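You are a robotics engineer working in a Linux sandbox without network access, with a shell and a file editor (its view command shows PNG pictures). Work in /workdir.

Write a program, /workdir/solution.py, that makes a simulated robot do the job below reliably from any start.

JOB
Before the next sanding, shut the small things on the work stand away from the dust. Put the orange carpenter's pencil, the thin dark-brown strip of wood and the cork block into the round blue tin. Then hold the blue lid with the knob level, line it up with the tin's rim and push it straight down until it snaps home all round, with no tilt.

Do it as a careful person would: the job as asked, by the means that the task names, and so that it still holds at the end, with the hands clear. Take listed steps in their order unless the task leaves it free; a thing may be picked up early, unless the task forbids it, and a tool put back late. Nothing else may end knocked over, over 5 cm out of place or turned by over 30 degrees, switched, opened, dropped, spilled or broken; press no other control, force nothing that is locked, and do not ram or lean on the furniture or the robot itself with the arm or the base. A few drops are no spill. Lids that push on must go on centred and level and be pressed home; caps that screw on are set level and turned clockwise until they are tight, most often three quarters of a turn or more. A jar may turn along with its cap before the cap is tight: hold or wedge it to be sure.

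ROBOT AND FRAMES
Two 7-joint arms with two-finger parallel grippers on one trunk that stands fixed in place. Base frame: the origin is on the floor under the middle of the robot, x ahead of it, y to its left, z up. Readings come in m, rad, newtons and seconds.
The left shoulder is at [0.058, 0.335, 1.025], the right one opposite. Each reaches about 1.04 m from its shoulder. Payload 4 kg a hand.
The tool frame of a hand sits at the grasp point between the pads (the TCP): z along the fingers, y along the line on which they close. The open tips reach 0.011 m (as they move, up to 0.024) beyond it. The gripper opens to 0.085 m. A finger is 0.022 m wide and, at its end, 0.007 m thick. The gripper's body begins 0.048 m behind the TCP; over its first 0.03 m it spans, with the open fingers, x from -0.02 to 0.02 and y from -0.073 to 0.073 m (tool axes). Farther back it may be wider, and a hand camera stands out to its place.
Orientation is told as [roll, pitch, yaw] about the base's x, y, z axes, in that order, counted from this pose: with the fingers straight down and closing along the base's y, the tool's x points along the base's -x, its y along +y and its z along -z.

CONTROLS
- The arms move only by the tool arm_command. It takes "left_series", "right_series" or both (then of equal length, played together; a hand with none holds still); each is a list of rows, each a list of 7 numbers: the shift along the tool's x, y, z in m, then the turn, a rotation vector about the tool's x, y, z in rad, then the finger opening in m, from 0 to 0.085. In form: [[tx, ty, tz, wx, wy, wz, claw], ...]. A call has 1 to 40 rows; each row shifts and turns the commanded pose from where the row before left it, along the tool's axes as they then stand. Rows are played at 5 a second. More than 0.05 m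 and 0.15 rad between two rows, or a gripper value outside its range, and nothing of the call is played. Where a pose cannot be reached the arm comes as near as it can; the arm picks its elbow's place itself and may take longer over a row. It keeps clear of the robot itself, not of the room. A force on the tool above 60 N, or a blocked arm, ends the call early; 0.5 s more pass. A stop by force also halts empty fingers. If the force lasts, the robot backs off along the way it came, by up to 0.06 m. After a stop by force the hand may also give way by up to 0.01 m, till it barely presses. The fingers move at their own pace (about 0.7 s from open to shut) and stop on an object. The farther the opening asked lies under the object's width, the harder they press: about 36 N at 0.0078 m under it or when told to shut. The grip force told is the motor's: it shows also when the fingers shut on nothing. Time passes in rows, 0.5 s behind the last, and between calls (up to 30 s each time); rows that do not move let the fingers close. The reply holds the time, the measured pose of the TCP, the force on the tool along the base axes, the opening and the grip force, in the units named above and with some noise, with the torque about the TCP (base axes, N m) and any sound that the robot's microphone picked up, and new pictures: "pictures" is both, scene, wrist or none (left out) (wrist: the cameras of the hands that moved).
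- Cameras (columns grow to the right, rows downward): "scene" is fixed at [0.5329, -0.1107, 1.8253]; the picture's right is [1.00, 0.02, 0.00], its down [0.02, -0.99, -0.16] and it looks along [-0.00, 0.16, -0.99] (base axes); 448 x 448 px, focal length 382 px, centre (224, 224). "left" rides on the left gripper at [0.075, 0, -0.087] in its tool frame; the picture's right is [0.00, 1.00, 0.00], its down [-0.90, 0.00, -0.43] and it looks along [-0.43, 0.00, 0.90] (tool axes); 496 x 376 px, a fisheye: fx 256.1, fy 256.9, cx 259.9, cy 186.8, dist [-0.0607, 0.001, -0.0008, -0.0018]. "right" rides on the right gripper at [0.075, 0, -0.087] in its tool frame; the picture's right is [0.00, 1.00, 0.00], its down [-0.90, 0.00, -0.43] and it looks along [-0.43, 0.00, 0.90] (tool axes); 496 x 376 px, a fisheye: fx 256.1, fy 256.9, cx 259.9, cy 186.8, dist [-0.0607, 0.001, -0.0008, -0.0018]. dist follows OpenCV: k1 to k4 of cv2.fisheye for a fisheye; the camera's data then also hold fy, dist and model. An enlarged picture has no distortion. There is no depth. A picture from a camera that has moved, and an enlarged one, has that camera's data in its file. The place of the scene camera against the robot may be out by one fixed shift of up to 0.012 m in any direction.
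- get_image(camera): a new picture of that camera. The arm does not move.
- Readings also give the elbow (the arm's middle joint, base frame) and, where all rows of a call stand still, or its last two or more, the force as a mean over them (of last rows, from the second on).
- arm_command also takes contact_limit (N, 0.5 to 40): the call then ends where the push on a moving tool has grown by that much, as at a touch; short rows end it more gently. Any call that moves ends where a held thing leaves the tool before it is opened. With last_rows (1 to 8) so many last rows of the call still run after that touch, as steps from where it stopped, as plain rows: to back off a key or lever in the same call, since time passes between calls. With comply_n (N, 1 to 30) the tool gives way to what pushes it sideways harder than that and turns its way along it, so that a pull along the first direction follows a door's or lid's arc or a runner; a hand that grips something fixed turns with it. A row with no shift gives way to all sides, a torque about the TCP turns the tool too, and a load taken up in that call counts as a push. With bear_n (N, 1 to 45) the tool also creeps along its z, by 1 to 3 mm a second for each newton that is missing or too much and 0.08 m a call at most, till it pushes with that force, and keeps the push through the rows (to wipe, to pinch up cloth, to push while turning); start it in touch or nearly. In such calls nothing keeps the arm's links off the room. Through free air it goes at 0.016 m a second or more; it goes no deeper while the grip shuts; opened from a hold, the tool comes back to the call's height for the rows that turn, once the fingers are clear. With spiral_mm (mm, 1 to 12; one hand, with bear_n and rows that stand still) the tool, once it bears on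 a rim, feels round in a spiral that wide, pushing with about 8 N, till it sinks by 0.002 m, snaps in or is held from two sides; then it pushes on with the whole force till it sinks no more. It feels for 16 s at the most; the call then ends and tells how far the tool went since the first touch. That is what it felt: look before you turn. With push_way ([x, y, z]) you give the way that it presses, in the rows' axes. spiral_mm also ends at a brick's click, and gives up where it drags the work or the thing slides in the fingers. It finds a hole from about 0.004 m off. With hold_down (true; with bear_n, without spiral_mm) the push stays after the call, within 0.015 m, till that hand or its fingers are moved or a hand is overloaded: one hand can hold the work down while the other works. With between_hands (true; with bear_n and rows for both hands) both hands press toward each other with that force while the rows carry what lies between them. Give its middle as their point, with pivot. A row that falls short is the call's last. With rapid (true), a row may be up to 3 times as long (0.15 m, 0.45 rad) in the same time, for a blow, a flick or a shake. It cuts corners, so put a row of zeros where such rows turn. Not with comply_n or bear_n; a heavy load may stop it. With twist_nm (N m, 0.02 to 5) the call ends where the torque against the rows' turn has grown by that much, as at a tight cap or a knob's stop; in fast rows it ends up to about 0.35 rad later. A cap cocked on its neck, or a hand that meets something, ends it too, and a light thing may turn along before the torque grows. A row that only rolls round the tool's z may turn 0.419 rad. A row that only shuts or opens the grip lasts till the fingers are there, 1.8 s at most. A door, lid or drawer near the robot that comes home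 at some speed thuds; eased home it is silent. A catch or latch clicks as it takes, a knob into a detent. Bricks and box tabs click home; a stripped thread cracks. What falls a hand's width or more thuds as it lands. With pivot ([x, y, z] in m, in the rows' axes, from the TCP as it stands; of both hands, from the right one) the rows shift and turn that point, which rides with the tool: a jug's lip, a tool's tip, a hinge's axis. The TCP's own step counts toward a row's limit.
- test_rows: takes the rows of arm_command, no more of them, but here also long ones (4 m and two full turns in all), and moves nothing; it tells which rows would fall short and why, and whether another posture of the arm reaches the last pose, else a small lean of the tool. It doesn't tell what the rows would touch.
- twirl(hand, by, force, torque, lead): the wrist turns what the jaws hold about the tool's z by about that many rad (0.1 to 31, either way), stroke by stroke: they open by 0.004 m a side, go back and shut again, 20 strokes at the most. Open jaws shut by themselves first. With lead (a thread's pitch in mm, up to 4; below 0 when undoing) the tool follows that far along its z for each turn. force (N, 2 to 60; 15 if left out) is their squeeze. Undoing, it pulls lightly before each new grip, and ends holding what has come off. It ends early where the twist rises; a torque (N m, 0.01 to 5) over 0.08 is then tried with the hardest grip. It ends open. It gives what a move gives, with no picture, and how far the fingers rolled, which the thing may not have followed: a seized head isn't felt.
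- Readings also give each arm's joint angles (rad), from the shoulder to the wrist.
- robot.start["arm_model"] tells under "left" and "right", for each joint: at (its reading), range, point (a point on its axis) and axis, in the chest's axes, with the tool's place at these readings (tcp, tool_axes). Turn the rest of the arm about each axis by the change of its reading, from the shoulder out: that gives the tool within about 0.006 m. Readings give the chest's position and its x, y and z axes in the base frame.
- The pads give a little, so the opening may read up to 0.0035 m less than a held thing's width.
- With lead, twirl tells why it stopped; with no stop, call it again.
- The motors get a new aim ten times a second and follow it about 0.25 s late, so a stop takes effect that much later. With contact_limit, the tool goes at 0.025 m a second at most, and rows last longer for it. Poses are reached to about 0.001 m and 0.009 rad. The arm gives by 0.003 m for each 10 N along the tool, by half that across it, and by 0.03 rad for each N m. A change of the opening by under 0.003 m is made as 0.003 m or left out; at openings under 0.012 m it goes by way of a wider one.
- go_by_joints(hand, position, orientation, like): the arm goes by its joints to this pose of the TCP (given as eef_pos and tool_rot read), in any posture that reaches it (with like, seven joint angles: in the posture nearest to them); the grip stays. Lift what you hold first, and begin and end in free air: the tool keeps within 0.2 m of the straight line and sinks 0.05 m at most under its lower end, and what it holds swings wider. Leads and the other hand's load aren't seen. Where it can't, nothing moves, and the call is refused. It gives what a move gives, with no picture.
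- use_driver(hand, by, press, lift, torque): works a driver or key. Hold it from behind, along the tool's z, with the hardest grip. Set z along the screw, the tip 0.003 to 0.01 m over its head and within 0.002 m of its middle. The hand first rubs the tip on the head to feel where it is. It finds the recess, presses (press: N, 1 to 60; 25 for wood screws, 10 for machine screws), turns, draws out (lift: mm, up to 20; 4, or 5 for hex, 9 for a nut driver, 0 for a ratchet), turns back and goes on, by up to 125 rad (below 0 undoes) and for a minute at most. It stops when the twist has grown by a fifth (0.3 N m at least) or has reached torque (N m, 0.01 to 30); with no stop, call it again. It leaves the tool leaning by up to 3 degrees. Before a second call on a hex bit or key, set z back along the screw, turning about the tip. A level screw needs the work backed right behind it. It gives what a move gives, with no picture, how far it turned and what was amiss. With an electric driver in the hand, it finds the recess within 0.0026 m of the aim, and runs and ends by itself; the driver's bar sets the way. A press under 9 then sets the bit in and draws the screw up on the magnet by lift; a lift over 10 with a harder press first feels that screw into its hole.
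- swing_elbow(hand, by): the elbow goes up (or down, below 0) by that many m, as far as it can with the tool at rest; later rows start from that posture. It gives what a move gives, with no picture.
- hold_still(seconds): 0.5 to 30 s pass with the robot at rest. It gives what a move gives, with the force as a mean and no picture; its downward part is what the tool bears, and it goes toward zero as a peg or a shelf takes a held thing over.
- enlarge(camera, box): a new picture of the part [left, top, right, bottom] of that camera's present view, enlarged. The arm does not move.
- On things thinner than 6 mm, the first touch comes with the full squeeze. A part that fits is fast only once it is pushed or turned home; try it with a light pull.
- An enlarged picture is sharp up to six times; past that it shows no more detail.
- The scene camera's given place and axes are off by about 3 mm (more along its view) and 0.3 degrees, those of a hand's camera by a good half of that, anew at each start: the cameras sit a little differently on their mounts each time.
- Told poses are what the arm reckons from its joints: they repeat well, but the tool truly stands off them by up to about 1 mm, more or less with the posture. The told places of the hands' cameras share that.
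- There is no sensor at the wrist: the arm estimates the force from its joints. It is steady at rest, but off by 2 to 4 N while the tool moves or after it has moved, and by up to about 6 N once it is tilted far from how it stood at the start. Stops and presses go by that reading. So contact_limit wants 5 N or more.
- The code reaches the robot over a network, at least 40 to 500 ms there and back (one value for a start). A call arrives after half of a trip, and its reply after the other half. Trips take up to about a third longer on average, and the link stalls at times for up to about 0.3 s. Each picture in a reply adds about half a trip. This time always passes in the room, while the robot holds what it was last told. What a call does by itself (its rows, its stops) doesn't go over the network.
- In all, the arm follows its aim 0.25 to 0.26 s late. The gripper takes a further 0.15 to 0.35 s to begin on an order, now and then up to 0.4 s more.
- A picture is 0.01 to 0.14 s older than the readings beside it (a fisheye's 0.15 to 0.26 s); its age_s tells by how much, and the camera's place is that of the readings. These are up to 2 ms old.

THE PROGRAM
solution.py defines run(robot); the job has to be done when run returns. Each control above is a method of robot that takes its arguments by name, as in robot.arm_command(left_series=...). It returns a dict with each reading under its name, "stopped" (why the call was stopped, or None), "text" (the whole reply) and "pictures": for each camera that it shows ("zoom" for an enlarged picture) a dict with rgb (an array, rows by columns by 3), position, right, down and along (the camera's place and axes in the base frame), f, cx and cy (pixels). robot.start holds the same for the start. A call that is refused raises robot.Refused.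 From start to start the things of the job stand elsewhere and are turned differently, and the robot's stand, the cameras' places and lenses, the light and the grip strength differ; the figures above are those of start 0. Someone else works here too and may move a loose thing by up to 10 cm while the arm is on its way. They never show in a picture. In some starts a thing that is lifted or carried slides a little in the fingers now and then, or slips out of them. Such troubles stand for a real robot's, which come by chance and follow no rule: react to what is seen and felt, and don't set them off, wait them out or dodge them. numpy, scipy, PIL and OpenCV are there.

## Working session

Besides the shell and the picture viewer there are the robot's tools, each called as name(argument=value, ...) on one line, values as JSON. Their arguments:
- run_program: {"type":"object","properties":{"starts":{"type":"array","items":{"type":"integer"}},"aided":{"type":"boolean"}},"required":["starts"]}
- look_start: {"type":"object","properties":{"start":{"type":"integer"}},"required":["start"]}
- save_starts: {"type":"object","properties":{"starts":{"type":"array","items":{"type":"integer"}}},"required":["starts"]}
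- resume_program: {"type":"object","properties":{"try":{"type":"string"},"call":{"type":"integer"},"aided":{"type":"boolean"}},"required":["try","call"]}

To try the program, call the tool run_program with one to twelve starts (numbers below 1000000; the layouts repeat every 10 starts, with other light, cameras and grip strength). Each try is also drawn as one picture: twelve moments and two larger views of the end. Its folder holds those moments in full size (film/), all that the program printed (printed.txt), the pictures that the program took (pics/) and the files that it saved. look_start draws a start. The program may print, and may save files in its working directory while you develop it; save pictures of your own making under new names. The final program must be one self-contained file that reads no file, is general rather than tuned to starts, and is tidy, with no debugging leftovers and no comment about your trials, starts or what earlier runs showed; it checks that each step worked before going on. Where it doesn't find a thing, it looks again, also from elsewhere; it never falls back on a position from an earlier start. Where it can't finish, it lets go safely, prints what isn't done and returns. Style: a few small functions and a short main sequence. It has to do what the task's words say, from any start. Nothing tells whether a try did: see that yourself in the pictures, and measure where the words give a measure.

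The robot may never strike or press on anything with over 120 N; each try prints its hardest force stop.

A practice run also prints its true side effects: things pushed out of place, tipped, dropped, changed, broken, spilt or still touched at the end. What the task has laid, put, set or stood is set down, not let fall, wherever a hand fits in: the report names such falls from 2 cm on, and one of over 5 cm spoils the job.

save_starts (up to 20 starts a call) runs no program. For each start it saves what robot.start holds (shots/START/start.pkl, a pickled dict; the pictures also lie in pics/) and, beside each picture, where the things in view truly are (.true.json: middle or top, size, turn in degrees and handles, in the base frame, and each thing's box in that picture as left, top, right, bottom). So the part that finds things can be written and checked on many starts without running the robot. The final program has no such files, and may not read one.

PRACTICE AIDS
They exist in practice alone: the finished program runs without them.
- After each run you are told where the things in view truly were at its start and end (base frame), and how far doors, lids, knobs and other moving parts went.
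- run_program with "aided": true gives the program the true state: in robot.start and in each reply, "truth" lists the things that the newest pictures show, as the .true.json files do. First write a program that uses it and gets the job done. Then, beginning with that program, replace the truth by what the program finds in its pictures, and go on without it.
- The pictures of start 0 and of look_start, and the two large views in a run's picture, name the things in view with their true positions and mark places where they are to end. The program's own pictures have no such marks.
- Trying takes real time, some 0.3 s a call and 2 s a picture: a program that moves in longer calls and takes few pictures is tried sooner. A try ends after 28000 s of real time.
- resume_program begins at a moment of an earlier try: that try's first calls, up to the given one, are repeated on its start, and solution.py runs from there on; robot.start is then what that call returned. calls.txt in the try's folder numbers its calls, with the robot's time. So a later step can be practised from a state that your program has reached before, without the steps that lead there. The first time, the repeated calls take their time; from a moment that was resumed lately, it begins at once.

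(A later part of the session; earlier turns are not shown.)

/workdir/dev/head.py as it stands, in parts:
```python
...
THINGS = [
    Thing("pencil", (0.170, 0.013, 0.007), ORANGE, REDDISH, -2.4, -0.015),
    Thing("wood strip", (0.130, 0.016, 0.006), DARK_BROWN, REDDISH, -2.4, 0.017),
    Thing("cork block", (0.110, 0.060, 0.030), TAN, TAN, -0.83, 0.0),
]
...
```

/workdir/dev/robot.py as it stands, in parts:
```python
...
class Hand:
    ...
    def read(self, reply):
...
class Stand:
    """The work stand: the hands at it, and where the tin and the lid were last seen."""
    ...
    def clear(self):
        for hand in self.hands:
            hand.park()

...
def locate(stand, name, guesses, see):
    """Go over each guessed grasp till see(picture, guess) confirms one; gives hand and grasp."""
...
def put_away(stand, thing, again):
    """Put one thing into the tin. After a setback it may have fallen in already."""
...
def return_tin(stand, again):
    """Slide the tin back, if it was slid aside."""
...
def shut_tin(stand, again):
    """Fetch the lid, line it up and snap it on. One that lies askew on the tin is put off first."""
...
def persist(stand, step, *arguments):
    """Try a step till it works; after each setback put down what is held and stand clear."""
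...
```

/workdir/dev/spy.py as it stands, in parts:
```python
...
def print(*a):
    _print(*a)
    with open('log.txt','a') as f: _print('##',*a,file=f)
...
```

```bash
cd /workdir && cat dev/head.py dev/vision.py
```

```text
"""Put the pencil, the wood strip and the cork block into the blue tin and snap its lid on."""
from collections import namedtuple
from functools import partial
from itertools import chain, product

import cv2
import numpy as np
from numpy.linalg import norm
from scipy.optimize import least_squares
from scipy.spatial.transform import Rotation

# Colours are ranges of (redness, warmth, brightness), in log units against bare wood.
ORANGE = ((0.13, 0.60), (0.20, 1.00), (-0.36, 0.40))
DARK_BROWN = ((0.13, 0.50), (0.10, 0.65), (-0.90, -0.32))
REDDISH = ((0.14, 0.60), (-0.05, 1.10), (-1.60, 0.40))
TAN = ((-0.135, 0.02), (0.16, 0.52), (-0.85, 0.40))
BLUE = ((-0.15, 0.60), (-1.60, -0.48), (-1.80, 0.70))
METAL = ((-0.08, 0.28), (-0.54, -0.06), (-1.00, 1.00))

# A small thing: its length, width and height; its colour from afar, and the wider
# range that it shows in the hand's shadow or in the tin; its place in the tin, as a yaw and a
# sideways offset from the middle. The two bars lie side by side and the cork across them.
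Thing = namedtuple("Thing", "name size colour close_colour yaw offset")
THINGS = [
    Thing("pencil", (0.170, 0.013, 0.007), ORANGE, REDDISH, -2.4, -0.015),
    Thing("wood strip", (0.130, 0.016, 0.006), DARK_BROWN, REDDISH, -2.4, 0.017),
    Thing("cork block", (0.110, 0.060, 0.030), TAN, TAN, -0.83, 0.0),
]
TIN_RADIUS, TIN_DEPTH = 0.098, 0.081
LID_RADIUS = 0.101
LID_SKIRT = 0.0125      # from the lid's foot up to the edge that is seen from above
LID_CROWN = 0.006       # from that edge up to the foot of the knob
LID_SEAT = -0.0015      # from the tin's rim up to that edge when the lid is home
KNOB_SIZE = (0.021, 0.021, 0.016)

UP = np.array([0.0, 0.0, 1.0])
STAND = ((0.28, 0.95), (-0.65, 0.65))   # x and y range in which things are looked for
CLEARANCE = 0.02        # between the rim and what is carried over it
TOWING_SLACK = 0.068    # from the tin's middle to where the open fingers meet its wall
TRIES = 8

SHOULDER = np.array([0.058, 0.335, 1.025])      # these poses are the left arm's
PARKING = np.array([0.45, 0.60, 1.05])
PARKING_JOINTS = [-0.85, 0.43, -0.38, 1.33, 0.16, 1.41, 1.41]
LOOKOUTS = np.array([[0.60, 0.32, 1.05], [0.50, 0.05, 1.05]])
EASY_YAW = 2.25         # the wrist rolls freely for a quarter turn either side of this
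ARM_REACH, HAND_LENGTH = 0.71, 0.31             # shoulder to wrist, wrist to TCP
HAND_OUTLINE = np.array([[-20, -70, 0], [20, -70, 0], [95, 0, 0], [20, 70, 0], [-20, 70, 0]]) / 1000
WIDE_OPEN = 0.085

Bar = namedtuple("Bar", "centre yaw size score")        # centre: the middle of its upper face
Disc = namedtuple("Disc", "centre normal score")
Grasp = namedtuple("Grasp", "foot normal yaw size")     # foot: between the fingertips


class Setback(Exception):
    """A step did not work out and has to start over."""


# ---------------------------------------------------------------- geometry

def unit(vector):
    return vector / norm(vector)


def level(vector):
    return vector * (1.0, 1.0, 0.0)


def heading(yaw):
    return np.stack([np.cos(yaw), np.sin(yaw), 0.0 * yaw], -1)


def swing(start, end):
    """The shortest turn that takes one direction to another."""
    return Rotation.align_vectors([end], [start])[0]


def turned(angles, turn):
    """Roll, pitch and yaw after a further turn."""
    return (turn * Rotation.from_euler("xyz", angles)).as_euler("xyz")


# ---------------------------------------------------------------- pictures

def pixels(picture, points):
    """Where points of the base frame lie in a picture."""
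    rays = points - picture["position"]
    x, y, z = (rays @ picture[axis] for axis in ("right", "down", "along"))
    if "dist" in picture:
        radius = np.hypot(x, y) + 1e-12
        angle = np.minimum(np.arctan2(radius, z), 1.45)
        scale = angle * np.polyval([*picture["dist"][::-1], 1.0], angle ** 2) / radius
    else:
        scale = 1.0 / np.maximum(z, 1e-3)
    return np.stack([picture["f"] * scale * x + picture["cx"],
                     picture.get("fy", picture["f"]) * scale * y + picture["cy"]], -1) - 0.5


def sample(image, at):
    at = at.astype(np.float32)
    return cv2.remap(image.astype(np.float32), at[..., 0], at[..., 1], cv2.INTER_LINEAR)


def top_view(picture, image, area, height, step):
    """The image as it lies on a level plane; gives it and the place of each of its cells."""
    xs, ys = (np.arange(low, high, step) for low, high in area)
    plane = np.stack(np.meshgrid(xs, ys, [height], indexing="ij"), -1)[:, :, 0]
    return sample(image, pixels(picture, plane)), plane


def around(point, span):
    return point[:2, None] + np.array([-span, span])


def tints(rgb):
    """Redness (against green), warmth (red against blue) and brightness, in log units."""
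    return np.log(rgb) @ np.array([[1, -2, 1], [1, 0, -1], [1 / 3, 1 / 3, 1 / 3]]).T


def balanced(picture):
    """The picture divided by the colour of the bare wood, the commonest warm tone in it."""
    rgb = cv2.GaussianBlur(picture["rgb"].astype(np.float32), (0, 0), 0.6) + 8.0
    colours = rgb[::3, ::3].reshape(-1, 3)
    tint = tints(colours)
    wood, window = np.array([170.0, 150.0, 125.0]), (0.15, 0.22, 0.50)
    for _ in range(5):
        near = np.all(np.abs(tint - tints(wood)) < window, axis=1)
        if near.any():
            wood, window = np.median(colours[near], axis=0), (0.05, 0.10, 0.35)
    return rgb / wood


def likeness(picture, colour):
    """1 where a pixel lies within a colour's ranges, falling softly to 0 outside them."""
    low, high = np.transpose(colour)
    tint = tints(balanced(picture))
    inside = np.minimum(tint - low, high - tint) / (high - low)
    return np.clip(0.5 + 4.0 * inside.min(axis=-1), 0.0, 1.0)


def blue_excess(picture):
    """About 0 on wood and in the dark, higher on bare metal, highest on blue paint."""
    rgb = balanced(picture)
    return rgb[..., 2] - rgb[..., 0]


# ---------------------------------------------------------------- rough search

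def grid(extent, step):
    axis = step * np.arange(-int(extent / step), int(extent / step) + 1)
    return np.meshgrid(axis, axis, indexing="ij")


def weights(*zones):
    """A template that sums the means over some (weight, mask) zones."""
    return sum(weight * mask / max(mask.sum(), 1) for weight, mask in zones).astype(np.float32)


def bar_template(yaw, size, step):
    """Rewards a filled bar, its ends most, and penalises what goes on beyond its sides or ends."""
    x, y = grid(np.hypot(*size[:2]) / 2 + 0.018, step)
    along = np.abs(x * np.cos(yaw) + y * np.sin(yaw)) - size[0] / 2
    across = np.abs(y * np.cos(yaw) - x * np.sin(yaw)) - size[1] / 2
    body = (along < 0) & (across < -0.001)
    return weights((0.5, body), (0.5, body & (along > -0.02)),
                   (-1.0, (along < 0) & (np.abs(across - 0.007) < 0.004)),
                   (-0.8, (across < 0) & (np.abs(along - 0.011) < 0.006)))


def best_match(picture, image, area, height, step, templates):
    """Slide templates over the top view of an area; gives (score, place, index)."""
    half = max(map(len, templates)) // 2
    view, plane = top_view(picture, image, np.add(area, [-half * step, half * step]), height, step)
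    matches = []
    for index, template in enumerate(templates):
        _, score, _, (col, row) = cv2.minMaxLoc(cv2.matchTemplate(view, template, cv2.TM_CCORR))
        matches.append((score, plane[row + len(template) // 2, col + len(template) // 2], index))
    return max(matches, key=lambda match: match[0])


def ways_to_lie(size):
    length, width, height = size
    return (length, width, height), (length, height, width)


def find_bar(picture, colour, sizes, area, height, step=0.003):
    """The best match for a bar in an area, taking its top to lie at about this height."""
    poses = [(yaw, size) for size in sizes for yaw in np.radians(np.arange(0, 180, 4))]
    score, centre, index = best_match(picture, likeness(picture, colour), area, height, step,
                                      [bar_template(*pose, step) for pose in poses])
    return Bar(centre, *poses[index], score)


def find_disc(picture, colour, radius, area, heights, step=0.004):
    """The best match for a level disc in an area, at one of these heights."""
    beyond = np.hypot(*grid(radius + 0.02, step)) - radius
    template = weights((1.0, np.abs(beyond + 0.015) < 0.015), (-1.0, np.abs(beyond - 0.01) < 0.006))
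    image = likeness(picture, colour)
    score, centre, _ = max((best_match(picture, image, area, height, step, [template])
                            for height in heights), key=lambda match: match[0])
    return Disc(centre, UP, score)


# ---------------------------------------------------------------- close measuring

def fit_outline(picture, image, outline, values, widths, least):
    """Move an outline onto the edges where the image falls by at least `least` going outward.

    outline(values) gives points and outward normals. The edges are sought within each of
    `widths` in turn. Gives the fitted values and which points of the outline lie on an edge.
    """
    for width in widths:
        points, normals = outline(values)
        base = pixels(picture, points)
        way = pixels(picture, points + 0.001 * normals) - base
        run = pixels(picture, points + 0.001 * np.cross(UP, normals)) - base
        across = np.stack([run[:, 1], -run[:, 0]], -1)
        across *= np.sign(np.sum(across * way, axis=1))[:, None]
        across /= norm(across, axis=1)[:, None] + 1e-12
        span = min(int(1000 * width * np.median(norm(way, axis=1))) + 4, 100)
        edges, strength = steepest_falls(image, base, across, span)
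        seen, start = strength > least, np.array(values, float)

        def misses(trial):
            return np.sum((pixels(picture, outline(trial)[0]) - edges) * across, axis=1)

        values = least_squares(lambda trial: np.r_[misses(trial)[seen], 20 * (trial - start)],
                               start, loss="cauchy", f_scale=max(0.4, 100 * width), x_scale="jac").x
    return values, seen & (np.abs(misses(values)) < 1.2)


def steepest_falls(image, points, ways, span):
    """Where and by how much the image falls most, within `span` pixels of each point."""
    steps = np.arange(-span, span + 0.1, 0.5)
    profile = sample(image, points[:, None] + steps[:, None] * ways[:, None])
    fall = cv2.GaussianBlur(profile[:, :-6] - profile[:, 6:], (5, 1), 1.0)
    peak = np.argmax(fall[:, 1:-1], axis=1) + 1
    before, at, after = (fall[np.arange(len(points)), peak + shift] for shift in (-1, 0, 1))
    between = np.clip((before - after) / np.minimum(2 * (before - 2 * at + after), -1e-6), -1, 1)
    return points + (steps[peak + 3] + 0.5 * between)[:, None] * ways, at


def fit_bar(picture, colour, bar):
    """Refine a bar on its edges; its known length gives its height. None if it doesn't fit."""
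    spread = np.linspace(-0.7, 0.7, 20)
    sides = np.repeat([[1, 0], [-1, 0], [0, 1], [0, -1]], len(spread), axis=0)
    places = sides + np.tile(spread, 4)[:, None] * np.abs(sides[:, ::-1])

    def outline(values):
        axes = Rotation.from_rotvec(values[3] * UP).as_matrix()[:, :2].T
        return values[:3] + (places * (bar.size[0] / 2, values[4] / 2)) @ axes, sides @ axes

    values, on_edge = fit_outline(picture, likeness(picture, colour), outline,
                                  [*bar.centre, bar.yaw, bar.size[1]], (0.015, 0.006, 0.002), 0.15)
    support = on_edge.reshape(4, -1).mean(axis=1)
    size = min(ways_to_lie(bar.size), key=lambda way: abs(values[4] - way[1]))
    fits = (support.min() > 0.15 and support.mean() > 0.5 and 0.8 < values[4] / size[1] < 1.45
            and abs(values[2] - bar.centre[2]) < 0.04)
    return Bar(values[:3], values[3], size, support.mean()) if fits else None


def fit_disc(picture, disc, radius, least, tilting):
    """Refine a circle on its edge; its known radius gives its height. None if it doesn't fit."""
    ring = heading(np.radians(np.arange(0, 360, 2)))

    def lean(values):
        return Rotation.from_rotvec([*values[3:], 0.0] if tilting else np.zeros(3))

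    def outline(values):
        normals = lean(values).apply(ring)
        return values[:3] + radius * normals, normals

    start = [*disc.centre, *(swing(UP, disc.normal).as_rotvec()[:2] if tilting else ())]
    values, on_edge = fit_outline(picture, blue_excess(picture), outline, start,
                                  (0.03, 0.012, 0.004, 0.002), least)
    flat = lean(values).magnitude() < np.radians(1.2)       # finer than the camera can tell
    normal = UP if flat else lean(values).apply(UP)
    return Disc(values[:3], normal, on_edge.mean()) if on_edge.mean() > 0.45 else None


def see_bar(picture, thing, near, span, rises=(0.0,)):
    """A thing in a hand's picture, sought around a point and so far above it; or None."""
    colour, sizes = thing.close_colour, ways_to_lie(thing.size)
    rough = [find_bar(picture, colour, sizes, around(near, span), near[2] + rise, 0.002)
             for rise in rises]
    fitted = [fit_bar(picture, colour, bar) for bar in rough if bar.score > 0.4]
    return max(filter(None, fitted), default=None,
               key=lambda bar: bar.score - 3.0 * norm(level(bar.centre - near)))


def see_rim(picture, near):
    """The middle of the tin's rim in a hand's picture, or None."""
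    rim = find_disc(picture, METAL, TIN_RADIUS, around(near, 0.13),
                    near[2] + np.arange(-0.14, 0.03, 0.02))
    rim = fit_disc(picture, rim, TIN_RADIUS, 0.04, tilting=False)
    return rim and rim.centre


def see_lid(picture, near):
    """The lid's edge in a hand's picture, or None. Of two poses that fit, the knob tells which."""
    lid = find_disc(picture, BLUE, LID_RADIUS, around(near, 0.13),
                    near[2] + np.arange(-0.09, 0.1, 0.015))
    for _ in range(2):
        lid = fit_disc(picture, lid, LID_RADIUS, 0.1, tilting=True)
        if lid is None or shows_knob(picture, lid):
            return lid
        lid = look_alike(picture, lid, LID_RADIUS)
    return None


def shows_knob(picture, lid):
    top = lid.centre + (LID_CROWN + KNOB_SIZE[2]) * lid.normal + 0.005 * heading(np.arange(6.0))
    return sample(likeness(picture, BLUE), pixels(picture, top[None])).mean() < 0.7


def look_alike(picture, disc, radius):
    """The other pose in which a circle shows the same outline to the camera."""
    sight = disc.centre - picture["position"]
    spoke = radius * unit(sight - (sight @ disc.normal) * disc.normal)
    turn = Rotation.from_rotvec(np.pi * unit(unit(sight + spoke) + unit(sight - spoke)))
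    return Disc(picture["position"] + turn.apply(sight), turn.apply(disc.normal), disc.score)


def hides_rim(picture, colour, rim):
    """Does anything of this colour lie across the tin's rim?"""
    radii = TIN_RADIUS + np.linspace(-0.007, 0.001, 13)
    spokes = rim + heading(np.radians(np.arange(360)))[:, None] * radii[:, None]
    return np.any(sample(likeness(picture, colour), pixels(picture, spokes)).min(axis=1) > 0.6)


def floor_cover(picture, colour, rim):
    """How much of the tin's floor shows a colour, in square metres."""
    view, plane = top_view(picture, likeness(picture, colour), around(rim, TIN_RADIUS),
                           rim[2] - TIN_DEPTH + 0.007, 0.002)
    return np.sum(view[norm(plane[..., :2] - rim[:2], axis=-1) < TIN_RADIUS] > 0.5) * 0.002 ** 2
```

```bash
cd /workdir && cat dev/robot.py; cat build.sh; cat dev/spy.py dev/drop.py
```

```text
# ---------------------------------------------------------------- the robot

def tool_frame(angles):
    return Rotation.from_euler("xyz", angles) * Rotation.from_rotvec([0.0, np.pi, 0.0])


def fingertips(opening):
    """How far the fingertips reach beyond the TCP."""
    return np.interp(opening, [0.02, 0.04, 0.06, 0.085], [0.0243, 0.0226, 0.019, 0.011])


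class Hand:
    """One arm with its gripper and camera. Every move is reckoned from the measured pose."""

    def __init__(self, robot, side):
        self.robot, self.side = robot, side
        self.mirror = np.array([1, 1 if side == "left" else -1, 1])
        self.shoulder = SHOULDER * self.mirror
        self.easy_yaw = EASY_YAW * self.mirror[1]
        self.opening = WIDE_OPEN
        self.snapped = None             # whether the lid was last heard to snap on or to pop off
        self.resting_pose = None        # where what it holds can be put down again
        self.read(robot.start)

    def read(self, reply):
        self.position = np.array(reply[f"{self.side}_eef_pos"])
        self.angles = self.unwound(reply[f"{self.side}_tool_rot"])
        self.gap = reply[f"{self.side}_finger_gap"]
        self.push = reply[f"{self.side}_wrist_force"][2]
        self.stopped = reply["stopped"]
        heard = "".join(line for line in reply["text"].splitlines() if line.startswith("heard"))
        if "snap" in heard or "pop" in heard:
            self.snapped = heard.rfind("snap") > heard.rfind("pop")

    def unwound(self, angles, period=2 * np.pi):
        """The same roll, pitch and yaw, with the yaw as near to the easy one as it can be."""
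        off = (angles[2] - self.easy_yaw + period / 2) % period - period / 2
        return np.array([angles[0], angles[1], self.easy_yaw + off])

    def angles_for(self, yaw, normal=UP):
        """Fingers that come down against a normal and close across a line of this yaw."""
        return turned(self.unwound([0.0, 0.0, yaw], np.pi), swing(UP, normal))

    def beyond_reach(self, point):
        """By how much the arm is too short to stand upright over a point, as a level vector."""
        outward = level(point - self.shoulder)
        reach = np.sqrt(ARM_REACH ** 2 - (point[2] + HAND_LENGTH - self.shoulder[2]) ** 2)
        return outward * max(0.0, 1.0 - reach / norm(outward))

    def holds(self):
        return self.opening == 0.0 and self.gap > 0.003

    def look(self):
        return self.robot.get_image(camera=self.side)["pictures"][self.side]

    def play(self, steps, **options):
        rows = np.c_[steps, np.full(len(steps), self.opening)].tolist()
        self.read(self.robot.arm_command(**{f"{self.side}_series": rows}, **options))

    def shut(self):
        self.opening = 0.0
        self.play(np.zeros((1, 6)))

    def move(self, position, angles=None, step=0.04, **options):
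        start = np.r_[self.position, self.angles]
        change = np.r_[position, self.angles if angles is None else self.unwound(angles)] - start
        count = min(int(max(norm(change[:3]) / step, np.abs(change[3:]).sum() / 0.13)) + 1, 40)
        poses = np.linspace(start, start + change, count + 1)
        frames = tool_frame(poses[:, 3:])
        back = frames[:-1].inv()
        self.play(np.c_[back.apply(np.diff(poses[:, :3], axis=0)), (back * frames[1:]).as_rotvec()],
                  **options)

    def go(self, position, angles=None, wary=False):
        """Move through free air and make sure of arriving; if wary, slowly and by feel."""
        if self.opening == 0.0 and not self.holds():
            raise Setback(f"the {self.side} hand has lost its hold")
        self.move(position, angles, **({"step": 0.01, "contact_limit": 10} if wary else {}))
        if self.stopped or norm(self.position - position) > 0.015:
            raise Setback(f"the {self.side} hand did not get there: {self.stopped or 'too far'}")

    def hover(self, point, height, angles=None):
        """Go to this height over a point, or as near to that as the arm reaches."""
        above = np.r_[point[:2], height]
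        self.go(above - self.beyond_reach(above), angles)

    def feel(self, position):
        """Creep toward a point and stop at the first touch."""
        self.move(position, step=0.003, contact_limit=6)

    def let_go(self, sink=0.0):
        """Open the fingers a little, bearing down by so much while they part."""
        self.opening = min(self.gap + 0.012, WIDE_OPEN)
        self.play([[0.0, 0.0, sink, 0.0, 0.0, 0.0]])

    def rise(self, height):
        """Go up to a height, drawing in where the arm is too short."""
        above = np.r_[self.position[:2], height]
        if height > self.position[2]:
            self.move(above - self.beyond_reach(above))

    def park(self):
        """Go to the side, out of the fixed camera's way and into a posture that suits the job."""
        place, angles = PARKING * self.mirror, [0.0, 0.0, self.easy_yaw]
        if norm(self.position - place) > 0.01:
            self.rise(place[2] - 0.02)
            try:
                self.read(self.robot.go_by_joints(hand=self.side, position=place.tolist(),
                                                  orientation=angles, like=PARKING_JOINTS))
            except self.robot.Refused:
                self.move(place, angles)


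class Stand:
    """The work stand: the hands at it, and where the tin and the lid were last seen."""

    def __init__(self, robot):
        self.robot = robot
        self.hands = [Hand(robot, "right"), Hand(robot, "left")]
        self.rim = None
        self.tin_place = None           # where the rim was before the tin was slid aside
        self.lid_place = None           # the pose in which the lid was first taken
        self.covered = {}               # how much of the tin's floor showed each colour so far

    def hand_for(self, point):
        """The right hand if it reaches with ease, else the nearer one."""
        return min(self.hands, key=lambda hand: max(norm(level(point - hand.shoulder)), 0.65))

    def clear(self):
        for hand in self.hands:
            hand.park()

    def views(self):
        """Pictures of the whole stand: the fixed camera's, then the hands' from several places."""
        self.clear()
        yield self.robot.get_image(camera="scene")["pictures"]["scene"]
        for lookout, hand in product(LOOKOUTS, self.hands):
            self.clear()
            hand.go(lookout * hand.mirror)
            yield hand.look()

    def sightings(self, *finders):
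        """One likely place of a thing after another, for as long as more are asked for."""
        for picture in self.views():
            for find in finders:
                found = find(picture)
                if found.score > 0.55:
                    self.clear()
                    yield found


# ---------------------------------------------------------------- the steps

def look_into_tin(stand, hand=None):
    """Measure the rim from right above it, searching for the tin if need be; gives the picture."""
    tins = stand.sightings(lambda picture: find_disc(
        picture, METAL, TIN_RADIUS, STAND, np.arange(0.65, 1.0, 0.02)))
    for near in chain([] if stand.rim is None else [stand.rim], (tin.centre for tin in tins)):
        hand = hand or stand.hand_for(near)
        hand.opening = WIDE_OPEN
        for _ in range(3):
            hand.go(near + 0.06 * UP, hand.angles_for(hand.easy_yaw))
            picture = hand.look()
            rim = see_rim(picture, near)
            if rim is None:
                break
            if norm(rim - near) < 0.015:
                stand.rim = rim
                return picture
            near = rim
    raise Setback("the tin is nowhere to be seen")


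def slide_tin(stand, hand, goal):
    """Dip the open fingers into the tin and tow it by its wall to another place."""
    dip, shift = stand.rim - 0.01 * UP, level(goal - stand.rim)
    hand.opening = WIDE_OPEN
    hand.hover(dip, stand.rim[2] + 0.06, hand.angles_for(np.arctan2(shift[1], shift[0])))
    hand.go(dip, wary=True)
    hand.go(dip + shift + TOWING_SLACK * unit(shift), wary=True)
    hand.go(dip + shift)
    hand.rise(stand.rim[2] + 0.06)
    stand.rim = stand.rim + shift


def make_room(stand, hand, grasp):
    """Slide the tin aside if the hand would meet it on its way down to a thing beside it."""
    outward = grasp.foot - stand.rim
    outline = tool_frame(hand.angles_for(grasp.yaw)).apply(HAND_OUTLINE)
    overlap = TIN_RADIUS - norm(level(outward + outline), axis=1).min()
    beside = outward[2] < -0.03 and norm(level(outward)) > TIN_RADIUS
    if beside and overlap > 0.0 and stand.tin_place is None:
        stand.tin_place = stand.rim
        slide_tin(stand, hand, stand.rim - min(overlap + 0.015, 0.075) * unit(level(outward)))
        raise Setback("the tin stood in the way")


def locate(stand, name, guesses, see):
    """Go over each guessed grasp till see(picture, guess) confirms one; gives hand and grasp."""
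    for guess in guesses:
        hand = stand.hand_for(guess.foot)
        hand.opening = WIDE_OPEN
        hand.hover(guess.foot, stand.rim[2] + 0.12, hand.angles_for(guess.yaw))
        grasp = see(hand.look(), guess)
        if grasp:
            return hand, grasp
    raise Setback(f"the {name} is nowhere to be seen")


def take(stand, hand, name, grasp, see):
    """Come down over a thing, look at it once more and shut the fingers on it."""
    _, width, height = grasp.size
    hand.opening = min(width + 0.022, WIDE_OPEN)
    axis = unit(grasp.normal - hand.beyond_reach(grasp.foot + 0.05 * UP) / HAND_LENGTH)
    angles, ready = hand.angles_for(grasp.yaw, axis), (height + 0.04) * axis
    hand.hover(grasp.foot + ready, stand.rim[2] + 0.10, angles)
    hand.go(grasp.foot + ready, angles, wary=True)
    closer = see(hand.look(), grasp) or grasp
    if norm(level(closer.foot - grasp.foot)) > 0.02 or abs(np.sin(closer.yaw - grasp.yaw)) > 0.15:
        raise Setback(f"the {name} has moved")
    hand.go(closer.foot + ready, angles)
    straddle(stand, hand, closer, axis)
    hand.shut()
    if not hand.holds() or min(abs(hand.gap - width), abs(hand.gap - height)) > 0.005:
        hand.let_go()
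        raise Setback(f"the fingers did not get hold of the {name}")
    hand.resting_pose = hand.position, hand.angles
    return closer


def straddle(stand, hand, grasp, axis):
    """Feel for what a thing lies on, then lift the fingertips just clear of that."""
    _, width, height = grasp.size
    landing = grasp.foot + fingertips(hand.opening) * axis
    on_rim = grasp.foot[2] > stand.rim[2] - 0.025
    lowest = landing - (0.006 if on_rim else 0.045) * axis
    hand.feel(lowest)
    if hand.position[2] > landing[2] + 0.009:       # a finger stands on something beside it
        hand.opening = width + 0.007
        hand.move(hand.position + 0.006 * axis)
        hand.feel(lowest)
    hand.move(hand.position + (fingertips(width) - fingertips(hand.opening) + 0.1 * height) * axis)


def put_back(stand, hand):
    """Set down gently whatever a hand still holds."""
    if hand.holds():
        hand.rise(stand.rim[2] + 0.07)
    if hand.holds():
        position, angles = hand.resting_pose
        hand.move(np.r_[position[:2], hand.position[2]], angles)
    if hand.holds():
        hand.feel(position - 0.04 * UP)
    if hand.opening == 0.0:
        hand.let_go()


def bar_grasp(bar):
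    return bar and Grasp(bar.centre - bar.size[2] * UP, UP, bar.yaw, bar.size)


def lid_grasp(lid):
    return lid and Grasp(lid.centre + LID_CROWN * lid.normal, lid.normal, -EASY_YAW, KNOB_SIZE)


def lies_in_tin(stand, thing, hand=None):
    """Does the tin's floor show more of this thing's colour than it did, with none on the rim?"""
    picture = look_into_tin(stand, hand)
    cover = floor_cover(picture, thing.close_colour, stand.rim)
    least = stand.covered.get(thing.close_colour, 0.0) + 0.5 * thing.size[0] * thing.size[2]
    if cover < least or hides_rim(picture, thing.close_colour, stand.rim):
        return False
    stand.covered[thing.close_colour] = cover
    return True


def lay_in_tin(stand, hand, thing, grasp):
    """Carry the held thing over its place in the tin, lower it till it touches, and let go."""
    hang = fingertips(grasp.size[1]) + 0.1 * grasp.size[2]
    height = stand.rim[2] + CLEARANCE + hang
    along = heading(thing.yaw)
    aside = thing.offset * np.cross(UP, along)
    hand.rise(height)
    hand.hover(stand.rim + aside, height, hand.unwound([*hand.angles[:2], thing.yaw], np.pi))
    for _ in range(3):
        picture = hand.look()
        rim = see_rim(picture, stand.rim)
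        if rim is None:
            raise Setback("the tin is not where it was seen")
        held = see_bar(picture, thing, hand.position - (hang - grasp.size[2]) * UP, 0.04)
        off_centre = along * ((held.centre - hand.position) @ along) if held else 0.0
        settled, stand.rim = norm(rim - stand.rim) < 0.015, rim
        hand.hover(rim + aside - off_centre, height)
        if settled:
            break
    floor = stand.rim[2] - TIN_DEPTH
    hand.feel(np.r_[hand.position[:2], floor + hang - 0.012])
    if not hand.holds() or hand.position[2] - hang > floor + 0.03:
        raise Setback(f"the {thing.name} did not come down to the tin's floor")
    hand.let_go()
    hand.rise(stand.rim[2] + 0.06)


def put_away(stand, thing, again):
    """Put one thing into the tin. After a setback it may have fallen in already."""
    def see(picture, near, rises=(0.0,)):
        return bar_grasp(see_bar(picture, thing, near.foot + near.size[2] * UP, 0.13, rises))

    if (again or stand.rim is None) and lies_in_tin(stand, thing):
        return
    top = stand.rim[2] - TIN_DEPTH
    bars = stand.sightings(
        lambda picture: find_bar(picture, thing.colour, [thing.size], STAND, top),
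        lambda picture: find_bar(picture, thing.close_colour, ways_to_lie(thing.size), STAND, top))
    hand, grasp = locate(stand, thing.name, map(bar_grasp, bars), partial(see, rises=(0.0, 0.045, 0.09)))
    make_room(stand, hand, grasp)
    lay_in_tin(stand, hand, thing, take(stand, hand, thing.name, grasp, see))
    if not lies_in_tin(stand, thing, hand):
        raise Setback(f"the {thing.name} is not seen in the tin")


def return_tin(stand, again):
    """Slide the tin back, if it was slid aside."""
    if stand.tin_place is not None:
        stand.clear()
        hand = stand.hand_for(stand.tin_place)
        look_into_tin(stand, hand)
        slide_tin(stand, hand, stand.tin_place)
        look_into_tin(stand, hand)
        if norm(level(stand.rim - stand.tin_place)) > 0.02:
            raise Setback("the tin is not back in its place")
        stand.tin_place = None


def held_lid(hand):
    lid = see_lid(hand.look(), hand.position - 0.03 * UP)
    if lid is None or not hand.holds():
        raise Setback("the lid is not in the fingers")
    return lid


def line_up(stand, hand):
    """Bring the held lid level over the rim; gives the way from there to its seat."""
    for _ in range(6):
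        lid = held_lid(hand)
        to_seat = stand.rim + LID_SEAT * UP - lid.centre
        if lid.normal is UP and norm(level(to_seat)) < 0.0015:
            return to_seat
        turn = swing(lid.normal, UP)
        goal = stand.rim + (LID_SKIRT + 0.008) * UP
        hand.go(goal + turn.apply(hand.position - lid.centre), turned(hand.angles, turn))
    raise Setback("the lid does not come into line with the rim")


def lower_onto_rim(stand, hand):
    """Lower the lid till it touches, and try again unless its skirt has gone round the rim."""
    for _ in range(3):
        to_seat, start = line_up(stand, hand), hand.position
        hand.feel(start + 1.4 * to_seat)
        if hand.holds() and hand.position[2] < start[2] + to_seat[2] + 0.0063:
            return
        hand.go(start + 0.005 * UP)
    raise Setback("the lid does not go over the rim")


def press_home(hand):
    """Push straight down, harder step by step, till the lid snaps."""
    for _ in range(20):
        if hand.snapped or hand.push > 46.0:
            return
        hand.move(hand.position - 0.002 * UP)


def sits_home(stand, lid):
    """Does the lid lie level on the tin, with its skirt round the rim?"""
    seat = stand.rim + LID_SEAT * UP
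    return (lid is not None and lid.normal is UP and abs(lid.centre[2] - seat[2]) < 0.005
            and norm(level(lid.centre - seat)) < 0.015)


def shut_tin(stand, again):
    """Fetch the lid, line it up and snap it on. One that lies askew on the tin is put off first."""
    def see(picture, near):
        return lid_grasp(see_lid(picture, near.foot))

    lids = stand.sightings(lambda picture: find_disc(
        picture, BLUE, LID_RADIUS, STAND, stand.rim[2] + np.arange(-0.09, 0.04, 0.02)))
    hand, grasp = locate(stand, "lid", map(lid_grasp, lids), see)
    on_tin = grasp.foot[2] > stand.rim[2] - 0.045
    if not on_tin:
        look_into_tin(stand, hand)
    grasp = take(stand, hand, "lid", grasp, see)
    hand.resting_pose = stand.lid_place = stand.lid_place or hand.resting_pose
    if not sits_home(stand, held_lid(hand)):
        if on_tin:
            raise Setback("the lid lies askew on the tin")
        height = stand.rim[2] + CLEARANCE + 0.045
        hand.rise(height)
        hand.hover(stand.rim, height, turned(hand.angles, swing(grasp.normal, UP)))
        lower_onto_rim(stand, hand)
    press_home(hand)
    hand.let_go(sink=0.002)
    press_home(hand)        # with the fingertips, if it popped off as they let go
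    hand.rise(stand.rim[2] + 0.08)
    if hand.snapped is False or not sits_home(stand, see_lid(hand.look(), stand.rim)):
        raise Setback("the lid does not sit home")


def persist(stand, step, *arguments):
    """Try a step till it works; after each setback put down what is held and stand clear."""
    for attempt in range(TRIES):
        try:
            step(stand, *arguments, again=attempt > 0)
            return True
        except (Setback, stand.robot.Refused) as setback:
            print(f"Setback: {setback}")
        for hand in stand.hands:
            put_back(stand, hand)
            hand.park()
    return False


def run(robot):
    stand, left_out = Stand(robot), list(THINGS)
    while left_out and persist(stand, put_away, left_out[0]):
        left_out.pop(0)
        if not persist(stand, return_tin):
            print("Not done: the tin is not back where it stood.")
    if left_out:
        names = " and the ".join(thing.name for thing in left_out)
        print(f"Not done: the {names} not in the tin, and the lid not on.")
    elif not persist(stand, shut_tin):
        print("Not done: the things are in the tin, but its lid is not snapped on.")
    else:
        print("Done: the things are in the tin and its lid is snapped on.")
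    stand.clear()
#!/bin/sh
cd /workdir; cat dev/head.py dev/vision.py dev/robot.py "$@" > solution.py; python3 -c "import solution" && wc -l solution.py


# ---- development wrapper: logs every call
import pickle as _pickle, sys as _sys
_print=print
def print(*a):
    _print(*a)
    with open('log.txt','a') as f: _print('##',*a,file=f)
_SHORT={"carpenter's pencil":'pencil','sapele offcut':'strip','cork block':'cork','biscuit tin':'tin','lid':'lid'}
class _Spy:
    def __init__(s,r): s.r=r; s.start=r.start; s.Refused=r.Refused; s.n=0; s.rec=[]; s.T={}; s.note(r.start)
    def log(s,*a):
        with open('log.txt','a') as f: _print(*a,file=f)
    def note(s,o):
        for t in o.get('truth') or []:
            n=_SHORT.get(t['name'])
            if n and 'centre' in t:
                v=(t['centre'],t['yaw'],t['tilt'])
                if s.T.get(n)!=v: s.log('        T',n,*v)
                s.T[n]=v
    def __getattr__(s,name):
        def call(**k):
            s.n+=1
            f=_sys._getframe(1); names=[]
            while f and f.f_code.co_name not in('_run','run','persist'):
                if f.f_code.co_name not in('play','move','<lambda>'): names.append(f.f_code.co_name)
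                f=f.f_back
            tag='<'.join(names[:3])
            try: o=s.pre(s,name,k,tag) or getattr(s.r,name)(**k)
            except s.Refused as e: s.log(s.n,tag,'REFUSED',e); raise
            side=k.get('hand') or k.get('camera') or ('left' if 'left_series' in k else 'right')
            if name=='get_image': s.log(s.n,tag,'picture',side)
            else:
                extra=[l[:70] for l in o['text'].split('\n') if not l.startswith(('left','right','chest','clock')) and 'picture' not in l and l.strip()]
                s.log(s.n,f"{o['clock']:.0f}",side[0],tag,o[side+'_eef_pos'],o[side+'_tool_rot'],'F',o[side+'_wrist_force'],'g',o[side+'_finger_gap'],*extra)
            s.note(o)
            for c,p in o.get('pictures',{}).items():
                s.rec.append(dict(n=s.n,tag=tag,cam=c,pic=p,truth=o.get('truth'),o={a:b for a,b in o.items() if a not in('pictures','truth')}))
            s.hook(s,name,k,o,tag)
            return o
        return call
_Spy.hook=staticmethod(lambda *a:None)
_Spy.pre=staticmethod(lambda *a:None)
def _wrap(name):
    fn=globals()[name]
    def w(*a,**k):
        r=fn(*a,**k)
        with open('log.txt','a') as f, np.printoptions(precision=4,suppress=True):
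            _print('        =',name,*([np.round(x,4) for x in r] if isinstance(r,tuple) else [r]),file=f)
        return r
    globals()[name]=w
for _n in ('see_bar','see_rim','see_lid','floor_cover','hides_rim'): _wrap(_n)
_run=run
def run(robot):
    spy=_Spy(robot)
    try: _run(spy)
    finally: _pickle.dump(spy.rec,open('rec.pkl','wb'))


# ---- test only: let each thing fall once somewhere along its carry
_DROP_RANGE=(0.3,0.95)
_DROP_WHICH={13:1,16:1,60:1,21:1}
_dropped={}
def _pre(s,name,k,tag):
    if name!='arm_command' or not tag.startswith(('go<hover<lay_in_tin','go<hover<shut_tin')): return
    key=list(k)[0]; side=key.split('_')[0]; rows=np.array(k[key])
    if norm(rows[:,:3].sum(0))<0.1: return
    gap=s.gap[side]*1000; kind=min((13,16,60,21),key=lambda w:abs(w-gap))
    if _dropped.get(kind,0)>=_DROP_WHICH.get(kind,0): return
    _dropped[kind]=_dropped.get(kind,0)+1
    rng=np.random.default_rng([kind,_dropped[kind],int(abs(s.start['left_eef_pos'][1])*1e4)]); f=rng.uniform(*_DROP_RANGE)
    fine=np.repeat(rows,2,axis=0); fine[:,:6]/=2
    n=int(round(f*len(fine))); part=fine[:n+3].copy(); part[max(n-2,0):,6]=min(0.085,gap/1000+0.03)
    s.r.arm_command(**{key:part.tolist()+[[0]*6+[part[-1,6]]]*3})
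    o=s.r.arm_command(**{key:[[0]*6+[0.0]]}); o['stopped']='INJECTED: the held thing left the tool'; o['text']+='\nINJECTED %d at %.2f left the tool'%(kind,f)
    return o
def _hook(s,name,k,o,tag):
    s.__dict__.setdefault('gap',{})
    for side in('left','right'):
        if side+'_finger_gap' in o: s.gap[side]=o[side+'_finger_gap']
_Spy.pre=staticmethod(_pre); _Spy.hook=staticmethod(_hook)
```

```bash
cd /workdir && cp -r dev dev_prev && python3 - <<'E'
import re
p='dev/robot.py'; s=open(p).read()
def rep(a,b):
    global s
    assert s.count(a)==1,(a,s.count(a))
    s=s.replace(a,b)
rep("""    hand, grasp = locate(stand, thing.name, map(bar_grasp, bars), partial(see, rises=(0.0, 0.045, 0.09)))
""","""    see_at_any_height = partial(see, rises=(0.0, 0.045, 0.09))
    hand, grasp = locate(stand, thing.name, map(bar_grasp, bars), see_at_any_height)
""")
rep("def put_away(stand, thing, again):","def put_away(stand, thing):")
rep("if (again or stand.rim is None) and","if (stand.retrying or stand.rim is None) and")
rep("def return_tin(stand, again):","def return_tin(stand):")
rep("def shut_tin(stand, again):","def shut_tin(stand):")
rep("""        try:
            step(stand, *arguments, again=attempt > 0)
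""","""        stand.retrying = attempt > 0
        try:
            step(stand, *arguments)
""")
rep("""        self.covered = {}               # how much of the tin's floor showed each colour so far
""","""        self.covered = {}               # how much of the tin's floor showed each colour so far
        self.retrying = False           # whether the present step has had a setback
""")
rep("to_seat[2] + 0.0063:","to_seat[2] + LID_PERCH:")
rep("hand.push > 46.0:","hand.push > HARDEST_PUSH:")
rep(s[s.index("def run(robot):"):],'''def fill_tin(stand):
    """Put the things away in their order; gives the names of those that are left out."""
    for index, thing in enumerate(THINGS):
        stowed = persist(stand, put_away, thing)
        if not persist(stand, return_tin):
            print("Not done: the tin is not back where it stood.")
        if not stowed:
            return [thing.name for thing in THINGS[index:]]
    return []


def run(robot):
    stand = Stand(robot)
    left_out = fill_tin(stand)
    if left_out:
        print(f"Not done: the lid is not on, and not in the tin are: {', '.join(left_out)}.")
    elif not persist(stand, shut_tin):
        print("Not done: the things are in the tin, but its lid is not snapped on.")
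    else:
        print("Done: the things are in the tin and its lid is snapped on.")
    stand.clear()
''')
open(p,'w').write(s)
p='dev/head.py'; s=open(p).read()
rep("""KNOB_SIZE =""","""LID_PERCH = 0.0063      # a lid that stops higher than this over its seat stands on the rim
KNOB_SIZE =""")
rep("""TRIES = 8
""","""HARDEST_PUSH = 46.0     # on the lid, in newtons
TRIES = 8
""")
rep("""HAND_OUTLINE = np.array([[-20, -70, 0], [20, -70, 0], [95, 0, 0], [20, 70, 0], [-20, 70, 0]]) / 1000
WIDE_OPEN = 0.085
""","""WIDE_OPEN = 0.085
# The corners of the gripper's body and of its camera, in the tool's axes.
HAND_OUTLINE = np.array([[-20, -70, 0], [20, -70, 0], [95, 0, 0], [20, 70, 0], [-20, 70, 0]]) / 1000
""")
open(p,'w').write(s)
E
./build.sh; awk 'length>100' solution.py; python3 -m pyflakes solution.py 2>&1 | head; ./build.sh dev/spy.py dev/drop.py
```

```text
787 solution.py
python3.13: No module named pyflakes
868 solution.py
```

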